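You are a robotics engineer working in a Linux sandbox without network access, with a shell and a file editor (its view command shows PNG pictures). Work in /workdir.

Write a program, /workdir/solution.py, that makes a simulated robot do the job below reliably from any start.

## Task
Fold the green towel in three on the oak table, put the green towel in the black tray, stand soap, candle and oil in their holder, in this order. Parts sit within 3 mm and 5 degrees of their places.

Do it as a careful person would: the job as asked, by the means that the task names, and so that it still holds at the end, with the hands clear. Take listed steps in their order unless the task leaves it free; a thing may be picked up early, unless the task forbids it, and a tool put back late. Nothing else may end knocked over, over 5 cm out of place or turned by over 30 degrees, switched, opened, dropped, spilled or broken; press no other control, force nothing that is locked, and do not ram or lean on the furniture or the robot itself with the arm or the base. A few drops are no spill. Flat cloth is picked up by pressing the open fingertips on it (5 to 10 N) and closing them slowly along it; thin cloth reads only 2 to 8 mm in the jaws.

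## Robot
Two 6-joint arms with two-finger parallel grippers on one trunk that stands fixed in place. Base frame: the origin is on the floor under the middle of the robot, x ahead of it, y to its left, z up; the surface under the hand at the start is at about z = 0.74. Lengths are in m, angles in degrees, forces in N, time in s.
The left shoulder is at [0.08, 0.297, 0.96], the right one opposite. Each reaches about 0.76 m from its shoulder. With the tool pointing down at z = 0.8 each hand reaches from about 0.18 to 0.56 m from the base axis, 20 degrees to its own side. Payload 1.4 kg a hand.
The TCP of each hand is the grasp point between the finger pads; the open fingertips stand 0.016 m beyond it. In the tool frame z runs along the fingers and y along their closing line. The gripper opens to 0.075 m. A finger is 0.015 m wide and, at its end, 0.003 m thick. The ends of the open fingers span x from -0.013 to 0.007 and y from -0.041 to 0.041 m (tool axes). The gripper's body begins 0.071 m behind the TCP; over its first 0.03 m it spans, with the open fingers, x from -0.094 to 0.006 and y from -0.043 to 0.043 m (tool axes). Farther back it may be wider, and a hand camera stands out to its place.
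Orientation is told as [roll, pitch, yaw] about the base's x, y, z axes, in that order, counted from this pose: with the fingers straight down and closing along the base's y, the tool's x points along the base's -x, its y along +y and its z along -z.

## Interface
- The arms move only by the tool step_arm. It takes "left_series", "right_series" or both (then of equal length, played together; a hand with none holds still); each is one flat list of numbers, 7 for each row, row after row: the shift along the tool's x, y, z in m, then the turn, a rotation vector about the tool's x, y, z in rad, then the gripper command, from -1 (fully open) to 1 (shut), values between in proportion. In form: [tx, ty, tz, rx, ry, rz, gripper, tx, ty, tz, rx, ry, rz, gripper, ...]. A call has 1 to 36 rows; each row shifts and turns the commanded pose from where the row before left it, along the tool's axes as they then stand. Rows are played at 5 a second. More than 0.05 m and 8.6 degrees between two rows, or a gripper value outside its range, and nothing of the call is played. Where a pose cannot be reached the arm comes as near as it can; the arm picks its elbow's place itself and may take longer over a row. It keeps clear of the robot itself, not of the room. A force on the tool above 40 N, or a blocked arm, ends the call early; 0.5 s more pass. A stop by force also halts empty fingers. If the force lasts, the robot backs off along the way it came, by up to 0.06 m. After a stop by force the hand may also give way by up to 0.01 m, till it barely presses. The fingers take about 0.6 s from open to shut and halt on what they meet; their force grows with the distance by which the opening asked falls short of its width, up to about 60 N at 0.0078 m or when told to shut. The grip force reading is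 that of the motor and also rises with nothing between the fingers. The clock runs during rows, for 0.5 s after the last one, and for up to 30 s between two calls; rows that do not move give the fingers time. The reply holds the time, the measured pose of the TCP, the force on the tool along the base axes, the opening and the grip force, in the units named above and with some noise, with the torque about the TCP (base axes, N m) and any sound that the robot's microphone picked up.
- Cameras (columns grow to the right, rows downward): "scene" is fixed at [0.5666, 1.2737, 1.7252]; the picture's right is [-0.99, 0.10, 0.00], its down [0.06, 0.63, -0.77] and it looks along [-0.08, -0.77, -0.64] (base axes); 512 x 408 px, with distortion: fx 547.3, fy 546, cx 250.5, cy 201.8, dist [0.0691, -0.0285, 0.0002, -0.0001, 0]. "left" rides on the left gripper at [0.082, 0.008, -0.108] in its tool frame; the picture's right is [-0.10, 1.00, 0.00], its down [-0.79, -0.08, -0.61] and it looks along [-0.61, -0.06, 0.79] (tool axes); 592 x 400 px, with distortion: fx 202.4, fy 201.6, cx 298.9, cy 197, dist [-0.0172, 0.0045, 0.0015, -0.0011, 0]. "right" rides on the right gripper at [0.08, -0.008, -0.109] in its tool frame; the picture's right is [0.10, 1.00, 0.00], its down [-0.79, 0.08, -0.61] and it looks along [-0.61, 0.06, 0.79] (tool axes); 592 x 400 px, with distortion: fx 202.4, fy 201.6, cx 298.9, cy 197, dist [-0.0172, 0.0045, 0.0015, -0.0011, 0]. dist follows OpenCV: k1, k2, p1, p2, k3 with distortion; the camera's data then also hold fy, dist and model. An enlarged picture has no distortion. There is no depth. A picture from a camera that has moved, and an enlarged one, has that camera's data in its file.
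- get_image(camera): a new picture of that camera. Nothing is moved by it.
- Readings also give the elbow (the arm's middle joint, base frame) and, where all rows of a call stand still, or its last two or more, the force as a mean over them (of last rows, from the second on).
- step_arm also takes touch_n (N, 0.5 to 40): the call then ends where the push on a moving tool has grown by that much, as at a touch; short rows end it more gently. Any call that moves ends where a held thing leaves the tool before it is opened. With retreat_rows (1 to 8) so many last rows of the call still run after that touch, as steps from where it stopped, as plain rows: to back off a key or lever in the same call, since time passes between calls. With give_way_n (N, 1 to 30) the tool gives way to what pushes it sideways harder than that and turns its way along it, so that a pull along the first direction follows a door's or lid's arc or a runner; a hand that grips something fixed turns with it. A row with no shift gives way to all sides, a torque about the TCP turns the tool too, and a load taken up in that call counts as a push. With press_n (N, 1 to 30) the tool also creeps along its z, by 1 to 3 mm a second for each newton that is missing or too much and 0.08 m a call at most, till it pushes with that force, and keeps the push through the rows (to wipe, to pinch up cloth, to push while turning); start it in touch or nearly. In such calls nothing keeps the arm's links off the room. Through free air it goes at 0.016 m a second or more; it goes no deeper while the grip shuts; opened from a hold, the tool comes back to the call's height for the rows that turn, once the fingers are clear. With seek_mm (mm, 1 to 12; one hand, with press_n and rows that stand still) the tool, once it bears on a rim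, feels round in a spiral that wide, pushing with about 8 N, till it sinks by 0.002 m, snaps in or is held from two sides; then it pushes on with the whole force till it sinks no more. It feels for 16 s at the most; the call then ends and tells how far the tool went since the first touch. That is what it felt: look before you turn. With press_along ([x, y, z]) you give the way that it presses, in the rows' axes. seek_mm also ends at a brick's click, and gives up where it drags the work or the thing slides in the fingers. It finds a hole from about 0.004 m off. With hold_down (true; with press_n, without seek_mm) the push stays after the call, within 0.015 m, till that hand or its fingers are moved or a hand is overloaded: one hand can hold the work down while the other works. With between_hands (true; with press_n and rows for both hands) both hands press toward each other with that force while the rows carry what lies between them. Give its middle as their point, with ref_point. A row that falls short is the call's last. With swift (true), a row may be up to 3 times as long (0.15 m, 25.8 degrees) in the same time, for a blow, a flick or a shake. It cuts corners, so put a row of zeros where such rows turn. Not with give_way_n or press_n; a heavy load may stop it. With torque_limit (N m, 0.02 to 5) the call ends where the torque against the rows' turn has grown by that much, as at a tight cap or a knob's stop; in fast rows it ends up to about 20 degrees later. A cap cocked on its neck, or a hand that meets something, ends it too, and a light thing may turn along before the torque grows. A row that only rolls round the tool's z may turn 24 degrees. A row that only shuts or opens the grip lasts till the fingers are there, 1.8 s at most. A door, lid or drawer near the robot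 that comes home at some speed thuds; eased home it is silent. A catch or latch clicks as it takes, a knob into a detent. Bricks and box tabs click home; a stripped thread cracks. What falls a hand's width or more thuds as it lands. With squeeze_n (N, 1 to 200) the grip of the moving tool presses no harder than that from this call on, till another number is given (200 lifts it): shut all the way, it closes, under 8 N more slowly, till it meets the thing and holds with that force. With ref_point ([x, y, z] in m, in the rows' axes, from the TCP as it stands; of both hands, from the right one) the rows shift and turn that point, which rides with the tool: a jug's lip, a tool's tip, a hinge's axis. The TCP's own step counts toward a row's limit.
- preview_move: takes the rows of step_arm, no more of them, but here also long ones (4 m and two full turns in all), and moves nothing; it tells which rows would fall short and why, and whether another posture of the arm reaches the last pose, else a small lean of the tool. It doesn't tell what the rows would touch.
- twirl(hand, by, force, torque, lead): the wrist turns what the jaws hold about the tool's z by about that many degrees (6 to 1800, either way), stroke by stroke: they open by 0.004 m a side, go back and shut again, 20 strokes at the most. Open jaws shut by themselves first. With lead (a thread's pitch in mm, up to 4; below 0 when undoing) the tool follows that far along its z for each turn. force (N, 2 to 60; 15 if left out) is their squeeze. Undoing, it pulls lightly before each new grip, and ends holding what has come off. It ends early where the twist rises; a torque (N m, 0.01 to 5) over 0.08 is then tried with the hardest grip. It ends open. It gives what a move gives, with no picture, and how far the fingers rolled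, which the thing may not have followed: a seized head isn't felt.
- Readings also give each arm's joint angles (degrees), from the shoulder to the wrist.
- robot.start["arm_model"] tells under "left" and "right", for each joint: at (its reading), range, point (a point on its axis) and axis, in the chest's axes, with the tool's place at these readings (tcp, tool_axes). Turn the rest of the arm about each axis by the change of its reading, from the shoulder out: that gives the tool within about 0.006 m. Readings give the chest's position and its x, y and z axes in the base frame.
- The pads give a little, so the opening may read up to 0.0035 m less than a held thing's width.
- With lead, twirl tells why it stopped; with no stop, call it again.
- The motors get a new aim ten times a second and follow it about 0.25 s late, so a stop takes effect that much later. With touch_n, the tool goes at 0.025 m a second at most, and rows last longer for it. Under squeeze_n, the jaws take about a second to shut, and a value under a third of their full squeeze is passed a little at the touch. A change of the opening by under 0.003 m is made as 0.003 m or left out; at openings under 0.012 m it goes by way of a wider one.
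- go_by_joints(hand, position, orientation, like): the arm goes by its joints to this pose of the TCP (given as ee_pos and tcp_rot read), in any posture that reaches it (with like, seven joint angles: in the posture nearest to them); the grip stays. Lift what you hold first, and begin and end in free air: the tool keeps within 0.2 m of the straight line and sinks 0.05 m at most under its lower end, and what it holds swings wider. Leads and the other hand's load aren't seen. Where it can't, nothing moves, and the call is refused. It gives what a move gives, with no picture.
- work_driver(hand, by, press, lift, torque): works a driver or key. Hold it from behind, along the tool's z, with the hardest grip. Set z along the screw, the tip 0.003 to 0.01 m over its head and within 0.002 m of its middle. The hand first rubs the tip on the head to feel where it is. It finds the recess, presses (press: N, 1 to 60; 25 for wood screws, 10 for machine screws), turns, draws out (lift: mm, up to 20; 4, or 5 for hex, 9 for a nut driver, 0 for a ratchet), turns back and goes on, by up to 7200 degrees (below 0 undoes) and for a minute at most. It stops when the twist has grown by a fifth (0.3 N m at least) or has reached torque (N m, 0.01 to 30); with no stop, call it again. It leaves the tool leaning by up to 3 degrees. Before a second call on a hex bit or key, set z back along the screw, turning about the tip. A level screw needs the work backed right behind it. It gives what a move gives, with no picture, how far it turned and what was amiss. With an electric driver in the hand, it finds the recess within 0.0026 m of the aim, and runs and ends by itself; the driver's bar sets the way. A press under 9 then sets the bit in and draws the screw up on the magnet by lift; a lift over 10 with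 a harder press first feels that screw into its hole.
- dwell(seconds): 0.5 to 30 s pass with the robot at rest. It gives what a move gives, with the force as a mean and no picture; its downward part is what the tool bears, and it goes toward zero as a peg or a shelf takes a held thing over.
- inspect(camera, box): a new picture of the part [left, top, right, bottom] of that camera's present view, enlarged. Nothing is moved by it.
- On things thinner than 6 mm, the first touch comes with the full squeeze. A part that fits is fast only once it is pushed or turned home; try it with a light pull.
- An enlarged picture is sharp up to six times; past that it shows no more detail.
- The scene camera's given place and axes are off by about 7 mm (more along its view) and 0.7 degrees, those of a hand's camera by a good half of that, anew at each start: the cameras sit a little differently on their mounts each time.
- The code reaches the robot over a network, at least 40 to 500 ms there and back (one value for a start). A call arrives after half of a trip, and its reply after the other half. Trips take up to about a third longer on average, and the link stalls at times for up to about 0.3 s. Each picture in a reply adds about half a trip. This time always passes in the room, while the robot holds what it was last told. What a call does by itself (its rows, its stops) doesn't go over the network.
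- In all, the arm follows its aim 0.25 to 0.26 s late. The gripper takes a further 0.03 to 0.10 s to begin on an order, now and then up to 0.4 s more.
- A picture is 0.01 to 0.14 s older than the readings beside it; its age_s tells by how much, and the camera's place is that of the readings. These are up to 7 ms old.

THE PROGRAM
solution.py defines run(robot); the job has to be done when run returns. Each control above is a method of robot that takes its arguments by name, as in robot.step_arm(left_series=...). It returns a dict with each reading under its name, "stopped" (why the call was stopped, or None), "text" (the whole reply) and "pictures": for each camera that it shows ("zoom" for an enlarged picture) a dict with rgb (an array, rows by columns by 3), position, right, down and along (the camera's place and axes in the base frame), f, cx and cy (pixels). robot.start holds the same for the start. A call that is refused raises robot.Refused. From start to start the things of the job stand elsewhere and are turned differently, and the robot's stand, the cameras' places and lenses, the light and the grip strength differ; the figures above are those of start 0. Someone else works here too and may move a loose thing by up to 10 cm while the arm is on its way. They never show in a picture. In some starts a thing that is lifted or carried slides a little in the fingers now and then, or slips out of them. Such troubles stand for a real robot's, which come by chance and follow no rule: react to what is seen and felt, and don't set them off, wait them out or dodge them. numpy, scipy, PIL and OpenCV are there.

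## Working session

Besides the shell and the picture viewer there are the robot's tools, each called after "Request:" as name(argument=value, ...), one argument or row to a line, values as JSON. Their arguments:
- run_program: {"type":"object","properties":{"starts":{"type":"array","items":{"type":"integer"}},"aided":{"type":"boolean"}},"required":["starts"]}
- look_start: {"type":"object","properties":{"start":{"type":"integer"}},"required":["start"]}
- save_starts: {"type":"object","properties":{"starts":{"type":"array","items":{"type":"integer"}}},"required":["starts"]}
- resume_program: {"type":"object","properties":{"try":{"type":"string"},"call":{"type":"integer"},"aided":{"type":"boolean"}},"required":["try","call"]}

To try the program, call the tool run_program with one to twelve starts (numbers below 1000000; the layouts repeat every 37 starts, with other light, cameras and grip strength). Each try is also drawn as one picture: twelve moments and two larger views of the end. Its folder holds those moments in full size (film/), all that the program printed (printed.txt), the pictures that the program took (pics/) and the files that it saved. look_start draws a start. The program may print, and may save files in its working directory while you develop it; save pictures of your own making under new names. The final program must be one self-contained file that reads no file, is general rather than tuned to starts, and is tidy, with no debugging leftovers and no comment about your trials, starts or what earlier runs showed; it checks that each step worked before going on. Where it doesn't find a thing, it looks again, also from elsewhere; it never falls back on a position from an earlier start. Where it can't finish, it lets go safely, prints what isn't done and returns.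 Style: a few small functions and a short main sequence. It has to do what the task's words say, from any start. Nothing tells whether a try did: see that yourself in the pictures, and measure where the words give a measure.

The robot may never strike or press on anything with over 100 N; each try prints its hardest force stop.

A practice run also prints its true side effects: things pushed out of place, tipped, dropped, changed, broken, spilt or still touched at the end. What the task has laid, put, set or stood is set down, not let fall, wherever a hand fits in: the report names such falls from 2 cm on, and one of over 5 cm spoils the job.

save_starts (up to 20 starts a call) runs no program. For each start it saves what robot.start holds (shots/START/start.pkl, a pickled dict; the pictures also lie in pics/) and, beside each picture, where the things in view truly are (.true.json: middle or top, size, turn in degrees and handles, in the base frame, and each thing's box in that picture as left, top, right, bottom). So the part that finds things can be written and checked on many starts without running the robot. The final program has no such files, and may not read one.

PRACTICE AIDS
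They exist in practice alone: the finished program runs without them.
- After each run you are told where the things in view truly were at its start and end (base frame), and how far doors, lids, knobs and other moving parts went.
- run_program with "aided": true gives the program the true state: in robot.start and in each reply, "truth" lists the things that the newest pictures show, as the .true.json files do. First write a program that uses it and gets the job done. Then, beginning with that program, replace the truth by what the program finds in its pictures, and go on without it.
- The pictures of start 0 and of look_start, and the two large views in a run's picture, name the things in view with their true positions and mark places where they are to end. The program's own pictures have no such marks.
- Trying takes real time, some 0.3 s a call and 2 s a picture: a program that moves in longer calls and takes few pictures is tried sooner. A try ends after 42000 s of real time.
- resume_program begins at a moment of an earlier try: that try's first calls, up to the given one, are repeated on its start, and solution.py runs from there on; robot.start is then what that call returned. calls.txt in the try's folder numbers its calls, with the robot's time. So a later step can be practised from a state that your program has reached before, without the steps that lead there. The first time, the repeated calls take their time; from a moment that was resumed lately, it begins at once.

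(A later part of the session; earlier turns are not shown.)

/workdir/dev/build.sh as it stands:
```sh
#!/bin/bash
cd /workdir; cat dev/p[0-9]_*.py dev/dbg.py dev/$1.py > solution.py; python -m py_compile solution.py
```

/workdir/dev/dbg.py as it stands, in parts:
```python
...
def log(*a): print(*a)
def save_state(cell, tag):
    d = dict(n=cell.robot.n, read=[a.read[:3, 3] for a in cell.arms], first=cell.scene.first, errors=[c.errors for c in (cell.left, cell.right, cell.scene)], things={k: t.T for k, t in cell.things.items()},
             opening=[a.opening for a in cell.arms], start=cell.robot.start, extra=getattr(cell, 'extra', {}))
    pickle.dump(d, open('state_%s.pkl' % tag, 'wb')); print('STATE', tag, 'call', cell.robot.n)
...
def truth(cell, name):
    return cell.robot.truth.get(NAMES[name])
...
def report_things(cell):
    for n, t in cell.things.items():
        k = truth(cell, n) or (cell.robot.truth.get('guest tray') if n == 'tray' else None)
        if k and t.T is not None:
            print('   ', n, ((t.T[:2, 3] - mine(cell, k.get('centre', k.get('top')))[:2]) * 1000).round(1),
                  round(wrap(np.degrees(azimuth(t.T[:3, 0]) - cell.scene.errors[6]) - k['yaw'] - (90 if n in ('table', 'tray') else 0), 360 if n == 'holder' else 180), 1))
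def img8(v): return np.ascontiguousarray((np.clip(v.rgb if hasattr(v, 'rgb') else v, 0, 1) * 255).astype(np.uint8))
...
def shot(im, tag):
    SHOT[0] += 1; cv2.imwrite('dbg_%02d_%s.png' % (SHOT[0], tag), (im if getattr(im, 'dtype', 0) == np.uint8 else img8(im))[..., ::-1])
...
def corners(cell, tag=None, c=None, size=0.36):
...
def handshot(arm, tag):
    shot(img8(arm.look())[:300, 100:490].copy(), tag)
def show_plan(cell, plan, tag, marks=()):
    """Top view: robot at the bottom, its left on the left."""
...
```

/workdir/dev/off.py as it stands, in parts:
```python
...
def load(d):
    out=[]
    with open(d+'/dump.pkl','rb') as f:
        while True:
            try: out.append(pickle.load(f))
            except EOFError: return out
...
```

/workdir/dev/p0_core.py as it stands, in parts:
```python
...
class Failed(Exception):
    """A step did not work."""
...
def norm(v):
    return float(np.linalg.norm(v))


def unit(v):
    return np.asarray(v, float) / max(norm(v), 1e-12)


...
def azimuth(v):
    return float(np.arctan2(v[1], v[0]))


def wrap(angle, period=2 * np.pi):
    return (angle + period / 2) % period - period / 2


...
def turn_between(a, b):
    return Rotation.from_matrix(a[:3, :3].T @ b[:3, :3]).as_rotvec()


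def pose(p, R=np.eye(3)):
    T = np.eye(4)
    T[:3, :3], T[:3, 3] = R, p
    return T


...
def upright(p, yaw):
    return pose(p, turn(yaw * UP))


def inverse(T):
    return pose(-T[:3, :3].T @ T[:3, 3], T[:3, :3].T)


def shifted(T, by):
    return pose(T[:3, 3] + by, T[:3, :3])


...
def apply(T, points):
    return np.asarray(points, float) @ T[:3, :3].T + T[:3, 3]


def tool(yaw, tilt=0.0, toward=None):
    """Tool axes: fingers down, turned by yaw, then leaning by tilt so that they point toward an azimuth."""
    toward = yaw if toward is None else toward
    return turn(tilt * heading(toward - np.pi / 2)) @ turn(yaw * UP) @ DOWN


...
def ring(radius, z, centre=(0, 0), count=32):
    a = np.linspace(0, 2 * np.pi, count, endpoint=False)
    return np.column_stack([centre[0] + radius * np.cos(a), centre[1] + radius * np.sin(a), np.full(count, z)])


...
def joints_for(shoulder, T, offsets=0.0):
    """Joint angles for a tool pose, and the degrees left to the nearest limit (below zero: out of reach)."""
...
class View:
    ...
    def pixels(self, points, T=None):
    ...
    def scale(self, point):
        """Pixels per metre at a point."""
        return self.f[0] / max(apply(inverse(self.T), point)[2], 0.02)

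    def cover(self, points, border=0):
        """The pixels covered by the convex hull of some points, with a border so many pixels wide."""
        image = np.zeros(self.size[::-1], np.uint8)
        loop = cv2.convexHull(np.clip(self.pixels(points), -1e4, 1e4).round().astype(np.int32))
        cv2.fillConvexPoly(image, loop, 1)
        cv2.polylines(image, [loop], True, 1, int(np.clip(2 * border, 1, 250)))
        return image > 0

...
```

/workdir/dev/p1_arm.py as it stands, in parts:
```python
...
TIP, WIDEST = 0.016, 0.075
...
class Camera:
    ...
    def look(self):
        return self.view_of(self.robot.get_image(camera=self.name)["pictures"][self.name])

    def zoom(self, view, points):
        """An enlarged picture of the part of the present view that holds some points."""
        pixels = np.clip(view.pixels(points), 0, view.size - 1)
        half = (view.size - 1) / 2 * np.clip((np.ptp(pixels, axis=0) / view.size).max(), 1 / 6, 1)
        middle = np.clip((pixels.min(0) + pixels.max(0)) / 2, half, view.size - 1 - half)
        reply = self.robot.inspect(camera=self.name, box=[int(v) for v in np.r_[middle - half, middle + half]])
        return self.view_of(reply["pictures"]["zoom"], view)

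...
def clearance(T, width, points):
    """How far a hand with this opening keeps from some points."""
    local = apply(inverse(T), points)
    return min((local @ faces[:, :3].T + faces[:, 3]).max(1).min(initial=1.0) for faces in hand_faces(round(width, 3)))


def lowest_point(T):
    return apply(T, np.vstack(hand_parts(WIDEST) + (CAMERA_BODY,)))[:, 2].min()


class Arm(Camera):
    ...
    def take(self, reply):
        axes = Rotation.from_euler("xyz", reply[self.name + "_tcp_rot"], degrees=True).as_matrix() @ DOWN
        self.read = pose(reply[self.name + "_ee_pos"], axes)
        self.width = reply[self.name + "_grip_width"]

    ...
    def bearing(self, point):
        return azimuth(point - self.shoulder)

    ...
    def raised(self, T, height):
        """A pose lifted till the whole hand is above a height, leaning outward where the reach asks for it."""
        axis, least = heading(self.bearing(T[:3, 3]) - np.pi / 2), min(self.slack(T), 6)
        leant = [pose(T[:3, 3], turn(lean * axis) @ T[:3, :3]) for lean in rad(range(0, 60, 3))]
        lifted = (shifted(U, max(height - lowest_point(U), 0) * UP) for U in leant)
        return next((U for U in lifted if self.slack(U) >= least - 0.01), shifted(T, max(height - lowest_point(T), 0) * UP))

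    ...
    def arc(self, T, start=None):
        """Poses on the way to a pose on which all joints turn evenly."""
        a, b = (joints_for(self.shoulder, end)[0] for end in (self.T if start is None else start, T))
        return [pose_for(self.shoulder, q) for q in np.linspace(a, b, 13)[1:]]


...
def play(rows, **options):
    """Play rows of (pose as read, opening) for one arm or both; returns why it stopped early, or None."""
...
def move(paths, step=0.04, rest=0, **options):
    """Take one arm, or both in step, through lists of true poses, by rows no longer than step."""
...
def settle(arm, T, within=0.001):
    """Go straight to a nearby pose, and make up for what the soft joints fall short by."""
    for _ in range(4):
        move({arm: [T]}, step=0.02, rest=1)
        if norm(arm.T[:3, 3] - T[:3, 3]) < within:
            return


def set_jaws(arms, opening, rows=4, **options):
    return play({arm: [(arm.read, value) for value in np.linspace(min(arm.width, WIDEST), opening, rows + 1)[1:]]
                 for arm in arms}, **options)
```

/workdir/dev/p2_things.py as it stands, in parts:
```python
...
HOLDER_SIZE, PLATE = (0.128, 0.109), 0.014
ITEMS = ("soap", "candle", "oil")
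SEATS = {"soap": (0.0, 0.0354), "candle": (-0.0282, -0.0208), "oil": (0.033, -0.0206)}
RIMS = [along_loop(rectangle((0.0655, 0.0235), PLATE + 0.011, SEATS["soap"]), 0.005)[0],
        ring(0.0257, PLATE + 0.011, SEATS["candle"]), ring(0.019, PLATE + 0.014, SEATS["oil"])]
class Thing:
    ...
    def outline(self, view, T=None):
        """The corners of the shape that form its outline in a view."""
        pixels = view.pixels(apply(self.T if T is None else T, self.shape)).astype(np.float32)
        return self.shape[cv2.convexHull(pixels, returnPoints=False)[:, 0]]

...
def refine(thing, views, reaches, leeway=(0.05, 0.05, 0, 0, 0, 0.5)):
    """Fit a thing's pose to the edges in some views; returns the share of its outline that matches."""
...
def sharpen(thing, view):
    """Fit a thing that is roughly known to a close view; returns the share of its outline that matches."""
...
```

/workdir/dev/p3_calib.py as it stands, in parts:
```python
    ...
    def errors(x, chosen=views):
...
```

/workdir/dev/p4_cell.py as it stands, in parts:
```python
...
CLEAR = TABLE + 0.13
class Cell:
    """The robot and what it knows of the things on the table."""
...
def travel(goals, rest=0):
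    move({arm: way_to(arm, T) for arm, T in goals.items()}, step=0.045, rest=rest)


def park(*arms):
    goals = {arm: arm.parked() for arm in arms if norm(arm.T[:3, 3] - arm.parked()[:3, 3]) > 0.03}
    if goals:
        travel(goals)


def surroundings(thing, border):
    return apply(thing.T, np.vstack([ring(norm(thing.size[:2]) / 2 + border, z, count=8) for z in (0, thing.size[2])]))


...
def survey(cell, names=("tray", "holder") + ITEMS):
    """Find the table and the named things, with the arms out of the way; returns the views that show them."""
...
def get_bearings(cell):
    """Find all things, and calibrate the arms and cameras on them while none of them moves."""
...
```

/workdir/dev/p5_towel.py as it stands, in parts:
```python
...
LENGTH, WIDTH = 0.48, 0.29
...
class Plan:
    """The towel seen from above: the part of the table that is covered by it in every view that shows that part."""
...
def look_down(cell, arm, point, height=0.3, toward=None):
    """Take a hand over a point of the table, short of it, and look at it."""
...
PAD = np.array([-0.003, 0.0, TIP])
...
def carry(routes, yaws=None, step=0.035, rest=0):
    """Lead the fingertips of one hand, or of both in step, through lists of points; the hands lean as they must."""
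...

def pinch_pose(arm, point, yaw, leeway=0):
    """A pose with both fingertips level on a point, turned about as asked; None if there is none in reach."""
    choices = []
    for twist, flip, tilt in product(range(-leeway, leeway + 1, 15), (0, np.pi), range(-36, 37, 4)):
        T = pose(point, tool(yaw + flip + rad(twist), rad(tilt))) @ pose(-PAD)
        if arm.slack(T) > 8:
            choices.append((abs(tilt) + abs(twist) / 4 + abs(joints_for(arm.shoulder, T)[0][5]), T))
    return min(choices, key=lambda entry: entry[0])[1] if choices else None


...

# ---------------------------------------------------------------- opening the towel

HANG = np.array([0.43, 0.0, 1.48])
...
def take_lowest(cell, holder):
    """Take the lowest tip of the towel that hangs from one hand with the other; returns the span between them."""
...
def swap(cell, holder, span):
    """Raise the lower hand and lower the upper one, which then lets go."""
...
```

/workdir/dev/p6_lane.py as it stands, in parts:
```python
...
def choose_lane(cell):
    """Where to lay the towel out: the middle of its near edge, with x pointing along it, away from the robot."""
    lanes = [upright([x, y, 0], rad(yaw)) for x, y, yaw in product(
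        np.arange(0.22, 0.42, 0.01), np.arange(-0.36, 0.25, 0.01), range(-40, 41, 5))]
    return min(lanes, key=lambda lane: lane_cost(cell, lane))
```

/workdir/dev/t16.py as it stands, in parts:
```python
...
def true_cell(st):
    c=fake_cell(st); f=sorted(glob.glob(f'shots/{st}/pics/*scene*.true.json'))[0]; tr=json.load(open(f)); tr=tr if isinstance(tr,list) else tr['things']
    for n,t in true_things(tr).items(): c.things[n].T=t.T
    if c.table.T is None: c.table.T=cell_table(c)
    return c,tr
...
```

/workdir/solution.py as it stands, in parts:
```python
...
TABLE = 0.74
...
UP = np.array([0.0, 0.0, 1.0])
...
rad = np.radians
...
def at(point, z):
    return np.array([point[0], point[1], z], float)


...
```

View /workdir/tmp/a.png

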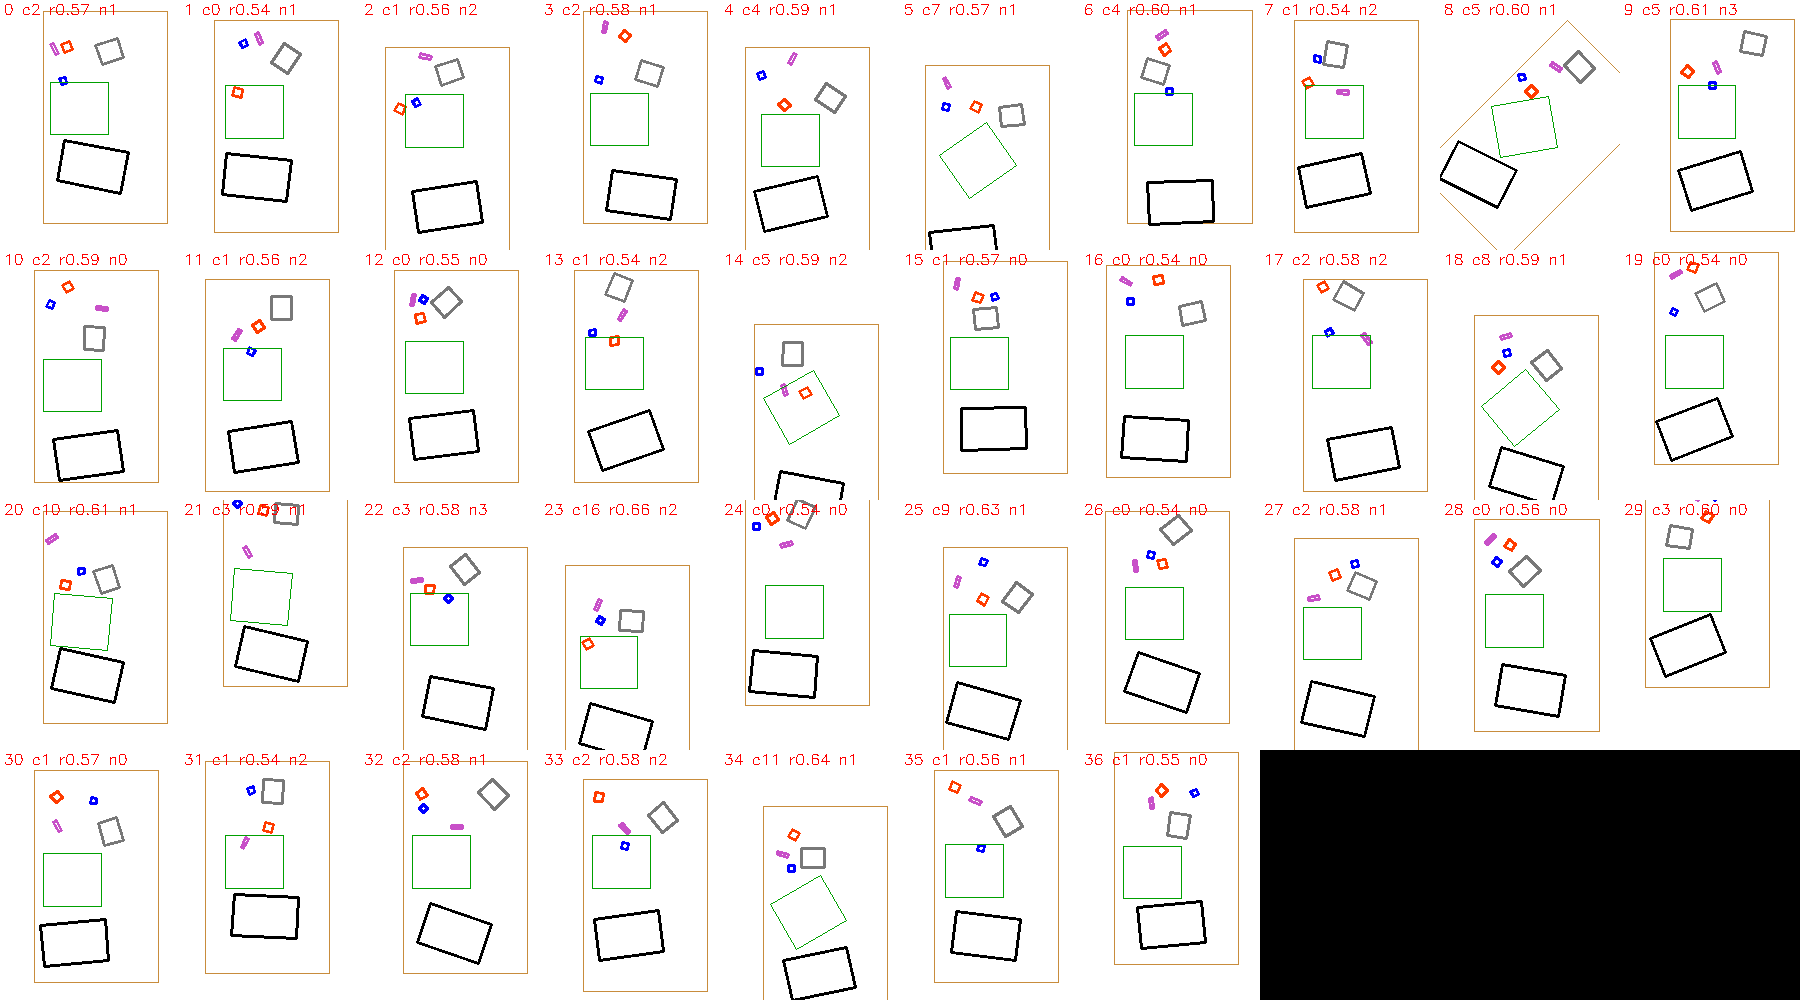

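```bash
cd /workdir && python - <<'E'
s=open('dev/p5_towel.py').read()
a=s.index('def pinch_pose'); b=s.index('# ---------------------------------------------------------------- opening the towel')
s=s[:a]+'''def pinch_pose(cell, arm, point, yaw, leeway=0):
    """A pose with both fingertips level on a point, turned about as asked; None if there is none in reach."""
    obstacles, choices = cell.obstacles(cell.tray), []
    for twist, flip, tilt in product(range(-leeway, leeway + 1, 15), (0, np.pi), range(-32, 37, 4)):
        T = pose(point, tool(yaw + flip + rad(twist), rad(tilt))) @ pose(-PAD)
        if arm.slack(T) > 8 and clearance(T, 0.05, obstacles) > 0.01:
            choices.append((abs(tilt) + abs(twist) / 3 + abs(joints_for(arm.shoulder, T)[0][5]), T))
    return min(choices, key=lambda entry: entry[0])[1] if choices else None


def holds_cloth(arm):
    return 0.001 < arm.width < 0.025


def pinch(arm, T, opening, force=7):
    """Press the open fingertips on the cloth and close them slowly along it; returns whether cloth comes up."""
    arm.opening = opening
    move({arm: [shifted(T, 0.025 * UP), shifted(T, 0.007 * UP)]}, step=0.015, rest=1)
    openings = [opening] * 5 + list(np.linspace(opening, 0, 10)[1:]) + [0, 0]
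    play({arm: [(arm.read @ pose([0.0006 * (i % 2 == 0), 0, 0]), value) for i, value in enumerate(openings)]}, press_n=force)
    play({arm: [(shifted(arm.read, rise * UP), 0) for rise in (0, 0.008, 0.016, 0.02, 0.02)]})
    return holds_cloth(arm)


def let_go(*arms):
    set_jaws(arms, 0.04)
    move({arm: [shifted(arm.T, 0.02 * UP), arm.raised(arm.T, CLEAR)] for arm in arms})


def pinch_tip(cell, arm, tip, way):
    """Look closely at a tip of the towel and pinch it; way gives the pose and the opening for a tip."""
    for attempt in range(3):
        T, arm.opening = way(tip, attempt)
        if T is None:
            raise Failed("a corner of the towel is out of reach")
        (move if attempt else travel)({arm: [arm.raised(T, TABLE + 0.06)] if attempt else arm.raised(T, TABLE + 0.06)}, rest=1)
        plan = Plan(cell, [arm.look()], tip.point, 0.1)
        near = [seen for seen in plan.tips if norm(seen.point - tip.point) < 0.04 and seen.inward @ tip.inward > 0.5]
        show_plan(cell, plan, 'close', [tip.point]); log('close', [(s.point - tip.point).round(3)[:2] for s in near])
        if not near:
            raise Failed("a corner of the towel is not where it was")
        tip = near[0]
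        T, opening = way(tip, attempt)
        if T is not None and pinch(arm, T, opening):
            handshot(arm, 'pinch'); log('PINCH ok', attempt, round(1000 * arm.width, 1))
            return
        log('PINCH miss', attempt)
        set_jaws([arm], opening)
    raise Failed("the towel cannot be pinched")


'''+s[b:]
open('dev/p5_towel.py','w').write(s)
E
cat > dev/p7_fold.py <<'E'


# ---------------------------------------------------------------- folding

def towel_plan(cell, middle=None, half=0.3):
    """Look at the towel from two sides; without a place to look at, search the table for it first."""
    park(*cell.arms)
    scene = cell.scene.look()
    if middle is None:
        plan = Plan(cell, [scene], cell.table.T[:3, 3], 0.7)
        if plan.area < 0.005:
            raise Failed("the towel is not to be seen")
        middle = (plan.outline.min(0) + plan.outline.max(0)) / 2
    views = [cell.scene.zoom(scene, at(middle, TABLE) + ring(half, 0)), look_down(cell, cell.right, middle, 0.34)]
    return Plan(cell, views, middle, half)


def across_tip(cell, arm, leeway):
    """The way to pinch a tip with the fingers on either side of its middle line."""
    return lambda tip, attempt: (pinch_pose(cell, arm, tip.point + (0.024 + 0.008 * attempt) * tip.inward,
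                                            azimuth(tip.inward), leeway), 0.045)


def across_edge(cell, arm, along):
    """The way to pinch a corner with the fingers closing across the edge that leaves it in some direction."""
    def way(tip, attempt):
        inward = unit(tip.inward - (tip.inward @ along) * along)
        return pinch_pose(cell, arm, tip.point + 0.025 * along + (0.015 + 0.008 * attempt) * inward, azimuth(along), 30), 0.05
    return way


def lift_heap(cell):
    """Pinch the sharpest tip of the towel and hang the towel from it; returns the arm that holds it."""
    plan = towel_plan(cell)
    choices = [(tip.bluntness + 0.5 * (1 + T[2, 2]) + 0.05 * arm.side, arm, tip) for arm in cell.arms for tip in plan.tips
               for T in [across_tip(cell, arm, 90)(tip, 0)[0]] if T is not None]
    if not choices:
        raise Failed("the towel is out of reach")
    _, arm, tip = min(choices, key=lambda entry: entry[0])
    show_plan(cell, plan, 'heap', [tip.point])
    park(cell.other(arm))
    pinch_tip(cell, arm, tip, across_tip(cell, arm, 90))
    middle = plan.grid[plan.mask].mean(0)
    carry({arm: [arm.tip + 0.06 * UP, at((middle + HANG) / 2, 1.0), at(HANG, 1.2), HANG]}, {arm: arm.bearing(HANG)}, rest=2)
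    return arm


def take_diagonal(cell, holder):
    """Pass the towel from hand to hand till they hold opposite corners, the left the lower; returns the span."""
    for _ in range(6):
        span = take_lowest(cell, holder); log('SPAN', round(span, 3), cell.other(holder).width)
        if not holds_cloth(holder):
            raise Failed("the towel slipped out of the hand")
        if not holds_cloth(cell.other(holder)):
            set_jaws([cell.other(holder)], WIDEST)
        elif span > 0.49 and holder is cell.right:
            return span
        else:
            swap(cell, holder, span)
            holder = cell.other(holder)
    raise Failed("no opposite corners of the towel were caught")


def lay_flaps(cell, span):
    """Lay the towel down by its diagonal so that a short edge lies open; returns that edge's two corners."""
    left, right = cell.arms
    x, y = cell.lane[0, 3], apply(cell.lane, [0.2, WIDTH / 2, 0])[1]
    first = np.array([x + 0.02, y, 1.1])
    carry({left: [(left.tip + first) / 2 + [0, 0.03, 0], first], right: [(right.tip + first - [0, span, 0]) / 2, first - [0, span, 0]]},
          {left: rad(-90), right: rad(70)}, rest=1)
    way = [(0.02, 1.08), (0.03, 1.0), (0.12, 0.88), (0.19, 0.81), (0.23, 0.76)]
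    carry({left: [[x + u, y, z] for u, z in way], right: [[x + u, y - span + 0.01, max(z, 0.78)] for u, z in way]}, step=0.025)
    held = left.tip
    let_go(left, right)
    plan = towel_plan(cell, held + [-0.08, -0.18, 0])
    log('tips', [((t.point - held)[:2].round(2).tolist(), round(t.bluntness, 2)) for t in plan.tips])
    tips = [min(plan.tips, key=lambda tip: norm(tip.point - held - offset)) for offset in ([0, 0.03, 0], [-0.19, -0.16, 0])]
    show_plan(cell, plan, 'flaps', [t.point for t in tips]); corners(cell); cell.extra['tips'] = [tuple(t) for t in tips]; save_state(cell, 'flaps')
    return tips


def pinch_edge(cell, tips):
    """Pinch the two corners of a short edge, the first with the left hand."""
    for arm, tip, other in zip(cell.arms, tips, tips[::-1]):
        pinch_tip(cell, arm, tip, across_edge(cell, arm, unit(other.point - tip.point)) if MODE == 1 else across_tip(cell, arm, 45))


def lead_edge(cell, lane, way, hold, step=0.025, rest=0):
    """Carry the edge between the hands along the lane, through pairs of distance and height."""
    yaws = {arm: azimuth(lane[:3, 0]) - arm.side * rad(70 if MODE == 1 else 45) for arm in cell.arms}
    carry({arm: apply(lane, [[u, arm.side * hold, z] for u, z in way]) for arm in cell.arms}, yaws, step, rest)
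    if not all(holds_cloth(arm) for arm in cell.arms):
        raise Failed("a corner of the towel slipped out of the fingers")


def fold_first(cell, tips):
    """Hang the towel from a short edge, lay it along the lane and fold the last third back."""
    pinch_edge(cell, tips)
    lane = cell.lane
    lead_edge(cell, lane, [(0.16, 0.9), (0.12, 1.05), (0.02, 1.27)], HOLD - 0.012, 0.035, rest=2)
    hold = tauten(cell, 7) / 2 - 0.004
    corners(cell, 'hang2', apply(lane, [0.03, 0, 1.0]), 0.4)
    lead_edge(cell, lane, [(-0.01, 1.22), (0.06, 1.17), (0.2, 1.04), (0.31, 0.92), (0.33, 0.89)], hold)
    near = apply(inverse(lane), corners(cell, 'laid', apply(lane, [0.16, 0, 0.8]), 0.3))[:, 0]; near = np.sort(near)[:2].mean(); log('near', near)
    lead_edge(cell, lane, [(near + 0.29, 0.86), (near + 0.22, 0.80), (near + 0.19, 0.755)], hold, 0.02)
    let_go(*cell.arms)
    plan = towel_plan(cell, apply(lane, [THIRD, 0, 0]))
    tips = [min(plan.tips, key=lambda tip: norm(tip.point - apply(lane, [near, arm.side * WIDTH / 2, TABLE]))) for arm in cell.arms]
    show_plan(cell, plan, 'fold1', [t.point for t in tips]); corners(cell); cell.extra['tips'] = [tuple(t) for t in tips]; save_state(cell, 'fold1')
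    return plan, tips


def fold_second(cell, plan, tips):
    """Fold the near third over the other two."""
    lane = upright(at((tips[0].point + tips[1].point) / 2, 0), azimuth(tips[0].point - tips[1].point) - np.pi / 2)
    far = np.percentile(apply(inverse(lane), plan.outline)[:, 0], 85); log('far', far)
    pinch_edge(cell, tips)
    hold = norm(cell.left.tip - cell.right.tip) / 2
    way = [(far / 2 - (far / 2 - 0.02) * np.cos(a), TABLE + 0.012 + 0.8 * (far / 2 - 0.02) * np.sin(a)) for a in rad(range(30, 181, 30))]
    lead_edge(cell, lane, way, hold, 0.02)
    let_go(*cell.arms)
    plan = towel_plan(cell, apply(lane, [1.5 * THIRD, 0, 0]), 0.22)
    show_plan(cell, plan, 'fold2'); corners(cell, 'folded', None, 0.2); save_state(cell, 'fold2')
    return plan
E
cat > dev/p8_items.py <<'E'


# ---------------------------------------------------------------- handling the items

GRIP_HEIGHT = {"soap": 0.042, "candle": 0.04, "oil": 0.044}
LIFT = 0.06
Hold = namedtuple("Hold", "cost T width")


def strain(arm, T, opening, obstacles):
    """How awkward a pose is for picking or placing; infinite if it is out of reach or too near to something."""
    slack = min(arm.slack(T), arm.slack(shifted(T, LIFT * UP)))
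    gap = min(clearance(T, opening, obstacles), lowest_point(T) - TABLE + 0.004) if slack > 7 else 0
    if gap < 0.004:
        return np.inf
    return 3 * (1 + T[2, 2]) + max(0, 1 - gap / 0.015) + max(0, 1 - slack / 25) + 0.05 * abs(joints_for(arm.shoulder, T)[0][5])


def best_holds(cell, arm, item, T, spare):
    """For each kind of grip, the least awkward hold on an item in some pose, with the jaws so much wider than it."""
    holds, obstacles = {}, cell.obstacles(item)
    for yaw, tilt in product(range(0, 360, 90 if item.name == "soap" else 15), range(-20, 61, 5)):
        grip = pose(GRIP_HEIGHT[item.name] * UP, tool(rad(yaw), rad(tilt)))
        width = item.size[1 if yaw % 180 == 0 else 0]
        cost = strain(arm, T @ grip, min(width + spare, WIDEST), obstacles) + 10 * width
        if cost < holds.get((tilt, width), [np.inf])[0]:
            holds[tilt, width] = Hold(cost, T @ grip, width)
    return holds


def best_transfer(cell, item, T, arms):
    """Cost, arm and the two holds of the best way to take an item to a pose with one grip; None if there is none."""
    choices = []
    for arm in arms:
        picks, places = best_holds(cell, arm, item, item.T, 0.03), best_holds(cell, arm, item, T, 0.012)
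        choices += [(picks[kind].cost + 1.5 * places[kind].cost, arm, picks[kind], places[kind]) for kind in picks if kind in places]
    return min(choices, key=lambda entry: entry[0], default=None)


def close_view(cell, arm, thing, border=0.03):
    """An enlarged view of a thing from a hand, without the parts that other items hide."""
    view = arm.zoom(arm.look(), surroundings(thing, border))
    for item in (cell.things[name] for name in ITEMS):
        if item is not thing and (thing is cell.holder or norm(item.middle - view.T[:3, 3]) < norm(thing.middle - view.T[:3, 3])):
            view.hidden |= view.cover(item.points, 0.004 * view.scale(item.middle))
    return view


def pick(cell, arm, item, hold):
    """Look at an item from just above its hold, take it and lift it; returns its pose in the hand."""
    grip = inverse(item.T) @ hold.T
    arm.opening = WIDEST
    travel({arm: shifted(hold.T, LIFT * UP)}, rest=2)
    view = close_view(cell, arm, item)
    before = item.T
    share = sharpen(item, view); show_fit(view, [item], 'pick'); log('pick', item.name, round(share, 2), (1000 * (item.T - before)[:2, 3]).round(1), true_error(cell, item))
    if share < 0.4 or norm(item.T[:3, 3] - before[:3, 3]) > 0.012:
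        raise Failed(f"the {item.name} is not where it was")
    arm.opening = min(hold.width + 0.03, WIDEST)
    move({arm: [shifted(item.T @ grip, rise * UP) for rise in (0.04, 0.005)]}, step=0.02)
    settle(arm, item.T @ grip, 0.0015)
    play({arm: [(arm.read, 0)] * 3}, squeeze_n=20)
    if abs(arm.width - hold.width) > 0.006:
        raise Failed(f"the {item.name} is not between the fingers")
    held = inverse(arm.T) @ item.T
    held[1, 3] = 0
    move({arm: [shifted(arm.T, LIFT * UP)]}, step=0.025)
    return held


def bring(cell, arm, item, held, T):
    """Carry a held item above all things to a pose."""
    start, end = (shifted(U, (CLEAR - 0.02 - (U @ held)[2, 3]) * UP) for U in (arm.T, T @ inverse(held)))
    start, end = arm.raised(start, TABLE), arm.raised(end, TABLE)
    stations = [arm.raised(shifted(U, max(CLEAR - 0.02 - (U @ held)[2, 3], 0) * UP), CLEAR - 0.02) for U in arm.arc(end, start)]
    move({arm: [start] + stations + [T @ inverse(held)]}, step=0.03, rest=2)


def look_at_seat(cell, arm, item, held):
    """Fit the held item and the holder to the same picture; returns the item's pose in the hand."""
    item.T = arm.T @ held
    before = cell.holder.T
    view = close_view(cell, arm, item, 0.01)
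    share = refine(item, [view], (0.008, 0.004, 0.002), (0.004, 0.004, 0.004, 0.06, 0.06, 0.02)); show_fit(view, [item], 'held')
    view = close_view(cell, arm, cell.holder, 0.015)
    seen = refine(cell.holder, [view], (0.012, 0.006, 0.003)); show_fit(view, [cell.holder], 'seat')
    log('seat', round(share, 2), round(seen, 2), 'slid', (1000 * (item.T - arm.T @ held)[:3, 3]).round(1), np.degrees(turn_between(item.T, arm.T @ held)).round(1),
        'holder', (1000 * (cell.holder.T - before)[:2, 3]).round(1), 'err', true_error(cell, item), true_error(cell, cell.holder))
    return inverse(arm.T) @ item.T


def seat_of(cell, item):
    return cell.holder.T @ pose([*SEATS[item.name], PLATE])


def lower(arm, force=4, rows=6, **options):
    """Let the hand sink straight down till it bears on something."""
    down = [float(v) for v in -arm.T[2, :3]]
    return play({arm: [(arm.read, arm.opening)] * rows}, press_n=force, press_along=down, **options)


def release(arm, width):
    set_jaws([arm], min(width + 0.012, WIDEST), 3, squeeze_n=200)
    move({arm: [shifted(arm.T, 0.02 * UP), shifted(arm.T, LIFT * UP)]}, step=0.02)


def stand_in_holder(cell, item):
    choice = best_transfer(cell, item, seat_of(cell, item), cell.arms)
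    if choice is None:
        raise Failed("no transfer")
    _, arm, first, last = choice
    log('PLAN', item.name, arm.name, 'tilt', round(np.degrees(np.arccos(-last.T[2, 2]))), last.width, round(first.cost, 2), round(last.cost, 2))
    park(cell.other(arm))
    in_holder = inverse(cell.holder.T) @ last.T @ inverse(first.T) @ item.T
    held = pick(cell, arm, item, first)
    bring(cell, arm, item, held, shifted(cell.holder.T @ in_holder, 0.03 * UP))
    for rise in (0.02, 0.018):
        held = look_at_seat(cell, arm, item, held)
        settle(arm, shifted(cell.holder.T @ in_holder, rise * UP) @ inverse(held), 0.0007)
    log('aim', (1000 * (arm.T @ held - cell.holder.T @ in_holder)[:3, 3]).round(1))
    lower(arm)
    log('low', (1000 * (arm.T @ held - cell.holder.T @ in_holder)[:3, 3]).round(1))
    if (arm.T @ held)[2, 3] > TABLE + PLATE + 0.006:
        lower(arm, 8, 2, seek_mm=5)
        log('seek', (1000 * (arm.T @ held - cell.holder.T @ in_holder)[:3, 3]).round(1))
    release(arm, last.width)
    item.T = cell.holder.T @ in_holder
    handshot(arm, 'placed'); log('TRUE', true_in_holder(cell, item))
E
cat >> dev/dbg.py <<'E'
def true_pose(cell, thing):
    k = truth(cell, thing.name)
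    if k: return upright(0, cell.scene.errors[6]) @ upright(k.get('centre', k.get('top')), rad(k.get('yaw', 0)))
def true_error(cell, thing):
    T = true_pose(cell, thing)
    if T is not None: return np.r_[1000 * (thing.middle - T[:3, 3]), wrap(np.degrees(azimuth(thing.T[:3, 0]) - azimuth(T[:3, 0])), 180) * (thing.name in ('soap', 'holder'))].round(1)
def true_in_holder(cell, item):
    H, T = true_pose(cell, cell.holder), true_pose(cell, item)
    if T is not None:
        R = inverse(H) @ T; return item.name, (1000 * (R[:2, 3] - SEATS[item.name])).round(1), round(T[2, 3] - item.size[2] / 2 - TABLE, 4), round(wrap(np.degrees(azimuth(R[:3, 0])), 180), 1)
def show_fit(view, things, tag):
    im = img8(view); im[view.hidden] //= 2
    for t in things:
        loops = [t.outline(view)] + (RIMS if t.name == 'holder' else [])
        for l in loops: cv2.polylines(im, [(np.clip(view.pixels(apply(t.T, l)), -1e4, 1e4) * 16).round().astype(np.int32)], True, (0, 255, 255), 1, cv2.LINE_AA, 4)
    shot(im, tag)
def tauten(cell, n=10):
    L, R = cell.arms; pulls = []; d = unit(at(L.tip - R.tip, 0)); out = []
    for i in range(n):
        r = cell.robot.step_arm(left_series=[*(L.read[:3, :3].T @ d * 0.004), 0, 0, 0, 1] + [0, 0, 0, 0, 0, 0, 1], right_series=[*(R.read[:3, :3].T @ d * -0.004), 0, 0, 0, 1] + [0, 0, 0, 0, 0, 0, 1])
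        L.take(r); R.take(r); pulls.append((np.array(r['right_ft_force']) - r['left_ft_force']) @ d / 2)
        out.append('%.3f:%.1f' % (norm(L.tip - R.tip), pulls[-1]))
        if pulls[-1] > min(pulls) + 3.5: break
    print('tauten', *out)
    return norm(L.tip - R.tip)
def attempt(f, *a):
    try: return f(*a) or True
    except Failed as e: print('FAILED', f.__name__, e, [x.name for x in traceback.extract_tb(e.__traceback__)][1:])
E
cat > dev/x5.py <<'E'
def experiment(robot):
    global MODE
    cell = Cell(robot); cell.extra = {}
    MODE = int(robot.start['pictures']['scene']['f'] * 10) % 2; print('MODE', MODE)
    get_bearings(cell); report_things(cell); save_state(cell, 'cal')
    cell.lane = cell.extra['lane'] = choose_lane(cell); print('lane', cell.lane[:2, 3])
    def towel():
        fold_second(cell, *fold_first(cell, lay_flaps(cell, take_diagonal(cell, lift_heap(cell)))))
    if not attempt(towel):
        corners(cell, 'fail'); set_jaws(cell.arms, WIDEST)
    survey(cell); save_state(cell, 'items')
    for n in ITEMS:
        if not attempt(stand_in_holder, cell, cell.things[n]): break
    park(*cell.arms)
E
dev/build.sh x5 && cat > dev/t17.py <<'E'
__name__='x'
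exec(open('/workdir/dev/t16.py').read())
for st in range(37):
    c,tr=true_cell(st); out=[]
    for n in ITEMS:
        it=c.things[n]; ch=best_transfer(c,it,seat_of(c,it),c.arms)
        if ch is None: out.append('%s NONE(%d,%d)'%(n,len(best_holds(c,c.left,it,it.T,.03)),len(best_holds(c,c.left,it,seat_of(c,it),.012))))
        else: out.append('%s%d/%d c%.1f'%(ch[1].name[0],np.degrees(np.arccos(-ch[3].T[2,2]))+.5,ch[3].width*1000,ch[0]))
        it.T=seat_of(c,it)
    print(st,' '.join(out),end=' | ')
E
python dev/t17.py; python - <<'E'
import pickle
print({s:int(pickle.load(open(f'/workdir/shots/{s}/start.pkl','rb'))['pictures']['scene']['f']*10)%2 for s in (10,12,15,16,19,24,26,28,29,30,36)})
E
```

```text
0 l30/18 c2.7 l30/46 c3.0 l15/33 c1.6 | 1 l25/60 c3.0 l20/46 c2.3 l15/33 c1.4 | 2 l5/18 c1.1 l5/46 c1.9 l10/33 c1.4 | 3 l25/18 c1.9 l35/46 c3.3 l20/33 c1.8 | 4 l35/18 c2.6 l45/46 c4.3 l30/33 c2.8 | 5 r45/18 c3.7 r35/46 c3.2 r45/33 c4.3 | 6 l0/18 c1.0 l10/46 c1.8 l10/33 c1.3 | 7 l5/18 c1.2 l5/46 c1.9 l0/33 c1.2 | 8 soap NONE(6,0) candle NONE(16,0) oil NONE(16,1) | 9 soap NONE(19,1) l50/46 c4.5 oil NONE(16,0) | 10 l15/18 c1.5 l20/46 c2.1 l10/33 c1.9 | 11 l20/60 c2.6 l10/46 c1.9 l15/33 c1.5 | 12 l5/60 c2.3 l5/46 c1.9 l0/33 c1.2 | 13 l0/18 c1.1 l0/46 c1.9 l5/33 c1.3 | 14 r10/18 c1.3 r10/46 c2.0 l0/33 c1.2 | 15 l5/18 c1.1 l10/46 c1.9 l10/33 c1.3 | 16 l25/18 c2.4 l25/46 c2.8 l35/33 c3.6 | 17 l25/18 c2.2 l5/46 c1.8 l5/33 c1.3 | 18 l40/18 c3.0 r40/46 c4.0 l35/33 c2.7 | 19 l5/18 c1.1 l5/46 c1.9 l10/33 c1.6 | 20 l20/18 c2.3 l30/46 c2.8 l30/33 c2.3 | 21 l30/18 c2.3 l40/46 c4.4 l30/33 c2.2 | 22 l30/60 c2.8 l10/46 c1.9 l20/33 c1.8 | 23 r25/18 c1.9 r10/46 c2.1 r20/33 c1.6 | 24 l5/18 c1.1 l10/46 c1.9 l15/33 c1.9 | 25 soap NONE(26,3) l40/46 c3.6 l35/33 c3.3 | 26 l10/18 c1.5 l15/46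 c2.0 l20/33 c1.8 | 27 l20/18 c1.7 l30/46 c2.9 l15/33 c1.4 | 28 l0/18 c1.0 l5/46 c1.9 l0/33 c1.4 | 29 l10/18 c1.4 l10/46 c1.9 l25/33 c2.7 | 30 l40/60 c4.0 l25/46 c2.5 l30/33 c2.3 | 31 l0/18 c1.1 l15/46 c1.9 l15/33 c1.5 | 32 soap NONE(27,0) l45/46 c4.5 oil NONE(16,0) | 33 soap NONE(26,2) l35/46 c3.1 l45/33 c4.3 | 34 l20/18 c1.7 l20/46 c2.3 r30/33 c2.2 | 35 l20/18 c1.7 l30/46 c2.9 l25/33 c2.2 | 36 l0/18 c1.3 l20/46 c2.1 l30/33 c2.7 | {10: 0, 12: 1, 15: 1, 16: 0, 19: 0, 24: 1, 26: 1, 28: 0, 29: 0, 30: 0, 36: 1}
```

Request:
run_program(
  starts=[12,16,19,24,26,28],
  aided=true,
)

```text
start 12: the program ran to its end; ended at 349 s after 203 calls; force stops 0; side effects: none; picture: runs/017_start12/film.png
truly, at the start (base frame, m): green towel middle [0.524, -0.047, 0.769], its own corners [[0.459, 0.063, 0.743], [0.543, -0.007, 0.743], [0.587, -0.179, 0.743], [0.603, -0.001, 0.744]], 19% lying open; oak table top [0.535, -0.08, 0.74], turned 90.0 degrees; guest tray top [0.466, -0.406, 0.745], turned -83.0 degrees; stone holder middle [0.476, 0.332, 0.755], turned -138.0 degrees; guest soap middle [0.291, 0.345, 0.77], turned 80.0 degrees; votive candle middle [0.333, 0.243, 0.767], turned -171.0 degrees; bath oil middle [0.349, 0.348, 0.782], turned 150.0 degrees
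truly, at the end (base frame, m): green towel middle [0.452, -0.178, 0.755], its own corners [[0.533, 0.102, 0.766], [0.291, -0.052, 0.746], [0.479, -0.452, 0.76], [0.337, -0.293, 0.745]], 50% lying open; oak table top [0.535, -0.08, 0.74], turned 90.0 degrees; guest tray top [0.466, -0.406, 0.745], turned -83.0 degrees; stone holder middle [0.479, 0.333, 0.755], turned -145.0 degrees; guest soap middle [0.5, 0.304, 0.786], turned 35.0 degrees; votive candle middle [0.49, 0.366, 0.783], turned -72.0 degrees; bath oil middle [0.441, 0.331, 0.798], turned -126.0 degrees

start 16: the program ran to its end; ended at 464 s after 224 calls; force stops 0; side effects: none; picture: runs/017_start16/film.png
truly, at the start (base frame, m): green towel middle [0.402, -0.013, 0.768], its own corners [[0.291, 0.049, 0.747], [0.392, 0.048, 0.742], [0.529, -0.086, 0.743], [0.395, 0.051, 0.764]], 18% lying open; guest tray top [0.415, -0.427, 0.745], turned -93.0 degrees; stone holder middle [0.621, 0.27, 0.755], turned 11.0 degrees; guest soap middle [0.254, 0.446, 0.77], turned -29.0 degrees; votive candle middle [0.433, 0.455, 0.767], turned -173.0 degrees; bath oil middle [0.279, 0.336, 0.782], turned -2.0 degrees
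truly, at the end (base frame, m): green towel middle [0.512, -0.021, 0.753], its own corners [[0.565, -0.16, 0.786], [0.569, 0.111, 0.778], [0.49, 0.121, 0.769], [0.468, -0.162, 0.767]], 29% lying open; oak table top [0.485, -0.03, 0.74], turned 90.0 degrees; guest tray top [0.415, -0.427, 0.745], turned -93.0 degrees; stone holder middle [0.621, 0.27, 0.755], turned 11.0 degrees; guest soap middle [0.621, 0.306, 0.791], turned 12.0 degrees; votive candle middle [0.598, 0.244, 0.783], turned 169.0 degrees; bath oil middle [0.279, 0.336, 0.782], turned -2.0 degrees

start 19: the program ran to its end; ended at 249 s after 158 calls; force stops 1, the hardest at 40 N; side effects: none; picture: runs/017_start19/film.png
truly, at the start (base frame, m): green towel middle [0.542, 0.024, 0.771], its own corners [[0.433, 0.098, 0.744], [0.535, 0.091, 0.743], [0.67, -0.049, 0.743], [0.543, 0.086, 0.761]], 18% lying open; oak table top [0.535, 0.02, 0.74], turned 90.0 degrees; guest tray top [0.411, -0.373, 0.745], turned -69.0 degrees; stone holder middle [0.498, 0.36, 0.755], turned 26.0 degrees; guest soap middle [0.306, 0.487, 0.77], turned 32.0 degrees; votive candle middle [0.403, 0.526, 0.767], turned 161.0 degrees; bath oil middle [0.297, 0.278, 0.782], turned 68.0 degrees
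truly, at the end (base frame, m): green towel middle [0.542, 0.024, 0.771], its own corners [[0.433, 0.098, 0.744], [0.535, 0.091, 0.743], [0.67, -0.049, 0.743], [0.543, 0.086, 0.761]], 18% lying open; guest tray top [0.411, -0.373, 0.745], turned -69.0 degrees; stone holder middle [0.498, 0.36, 0.755], turned 26.0 degrees; guest soap middle [0.483, 0.392, 0.791], turned 24.0 degrees; votive candle middle [0.481, 0.33, 0.783], turned -156.0 degrees; bath oil middle [0.536, 0.357, 0.798], turned 93.0 degrees

start 24: the program ran to its end; ended at 179 s after 103 calls; force stops 0; side effects: none; picture: runs/017_start24/film.png
truly, at the start (base frame, m): green towel middle [0.46, 0.047, 0.766], its own corners [[0.345, 0.109, 0.748], [0.44, 0.112, 0.743], [0.586, -0.03, 0.743], [0.456, 0.113, 0.747]], 20% lying open; oak table top [0.485, 0.07, 0.74], turned 90.0 degrees; guest tray top [0.352, -0.344, 0.745], turned -95.0 degrees; stone holder middle [0.45, 0.545, 0.755], turned 66.0 degrees; guest soap middle [0.367, 0.377, 0.77], turned -162.0 degrees; votive candle middle [0.289, 0.521, 0.767], turned 123.0 degrees; bath oil middle [0.2, 0.476, 0.782], turned 176.0 degrees; black tray middle [0.352, -0.344, 0.751], turned -95.0 degrees
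truly, at the end (base frame, m): green towel middle [0.46, -0.17, 0.755], its own corners [[0.426, -0.457, 0.762], [0.309, -0.258, 0.751], [0.577, 0.099, 0.755], [0.334, -0.032, 0.755]], 50% lying open; oak table top [0.485, 0.07, 0.74], turned 90.0 degrees; stone holder middle [0.45, 0.545, 0.755], turned 66.0 degrees; guest soap middle [0.367, 0.377, 0.77], turned -162.0 degrees; votive candle middle [0.289, 0.521, 0.767], turned 123.0 degrees; bath oil middle [0.2, 0.476, 0.782], turned 176.0 degrees; black tray middle [0.352, -0.344, 0.751], turned -95.0 degrees
EXC

start 26: the program ran to its end; ended at 300 s after 191 calls; force stops 0; side effects: none; picture: runs/017_start26/film.png
truly, at the start (base frame, m): green towel middle [0.476, -0.023, 0.763], its own corners [[0.377, 0.067, 0.749], [0.475, 0.031, 0.744], [0.567, -0.144, 0.743], [0.505, 0.032, 0.743]], 25% lying open; oak table top [0.485, -0.03, 0.74], turned 90.0 degrees; guest tray top [0.454, -0.39, 0.745], turned -109.0 degrees; stone holder middle [0.53, 0.456, 0.755], turned 40.0 degrees; guest soap middle [0.304, 0.257, 0.77], turned 95.0 degrees; votive candle middle [0.456, 0.267, 0.767], turned 12.0 degrees; bath oil middle [0.391, 0.318, 0.782], turned 170.0 degrees; black pebble middle [0.309, 0.831, 0.748], turned -93.0 degrees
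truly, at the end (base frame, m): green towel middle [0.452, -0.14, 0.751], its own corners [[0.486, -0.426, 0.755], [0.353, -0.248, 0.753], [0.564, 0.137, 0.751], [0.32, -0.001, 0.755]], 57% lying open; oak table top [0.485, -0.03, 0.74], turned 90.0 degrees; guest tray top [0.454, -0.39, 0.745], turned -109.0 degrees; stone holder middle [0.53, 0.456, 0.755], turned 40.0 degrees; guest soap middle [0.509, 0.485, 0.791], turned -141.0 degrees; votive candle middle [0.521, 0.423, 0.783], turned 94.0 degrees; bath oil middle [0.561, 0.462, 0.8], turned -177.0 degrees

start 28: the program ran to its end; ended at 431 s after 236 calls; force stops 0; side effects: none; picture: runs/017_start28/film.png
truly, at the start (base frame, m): green towel middle [0.514, -0.077, 0.768], its own corners [[0.439, 0.024, 0.748], [0.53, -0.015, 0.743], [0.614, -0.188, 0.743], [0.525, -0.015, 0.761]], 18% lying open; guest tray top [0.5, -0.436, 0.745], turned -100.0 degrees; stone holder middle [0.47, 0.228, 0.755], turned 43.0 degrees; guest soap middle [0.278, 0.403, 0.77], turned -136.0 degrees; votive candle middle [0.387, 0.372, 0.767], turned -126.0 degrees; bath oil middle [0.314, 0.278, 0.782], turned 146.0 degrees; black tray middle [0.5, -0.436, 0.751], turned -100.0 degrees
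truly, at the end (base frame, m): green towel middle [0.519, -0.025, 0.752], its own corners [[0.583, -0.15, 0.776], [0.512, 0.116, 0.78], [0.443, 0.11, 0.774], [0.514, -0.139, 0.757]], 31% lying open; oak table top [0.535, -0.08, 0.74], turned 90.0 degrees; guest tray top [0.5, -0.436, 0.745], turned -100.0 degrees; stone holder middle [0.47, 0.228, 0.755], turned 43.0 degrees; guest soap middle [0.446, 0.254, 0.786], turned -137.0 degrees; votive candle middle [0.33, 0.433, 0.767], turned -130.0 degrees; bath oil middle [0.314, 0.278, 0.782], turned 146.0 degrees
```

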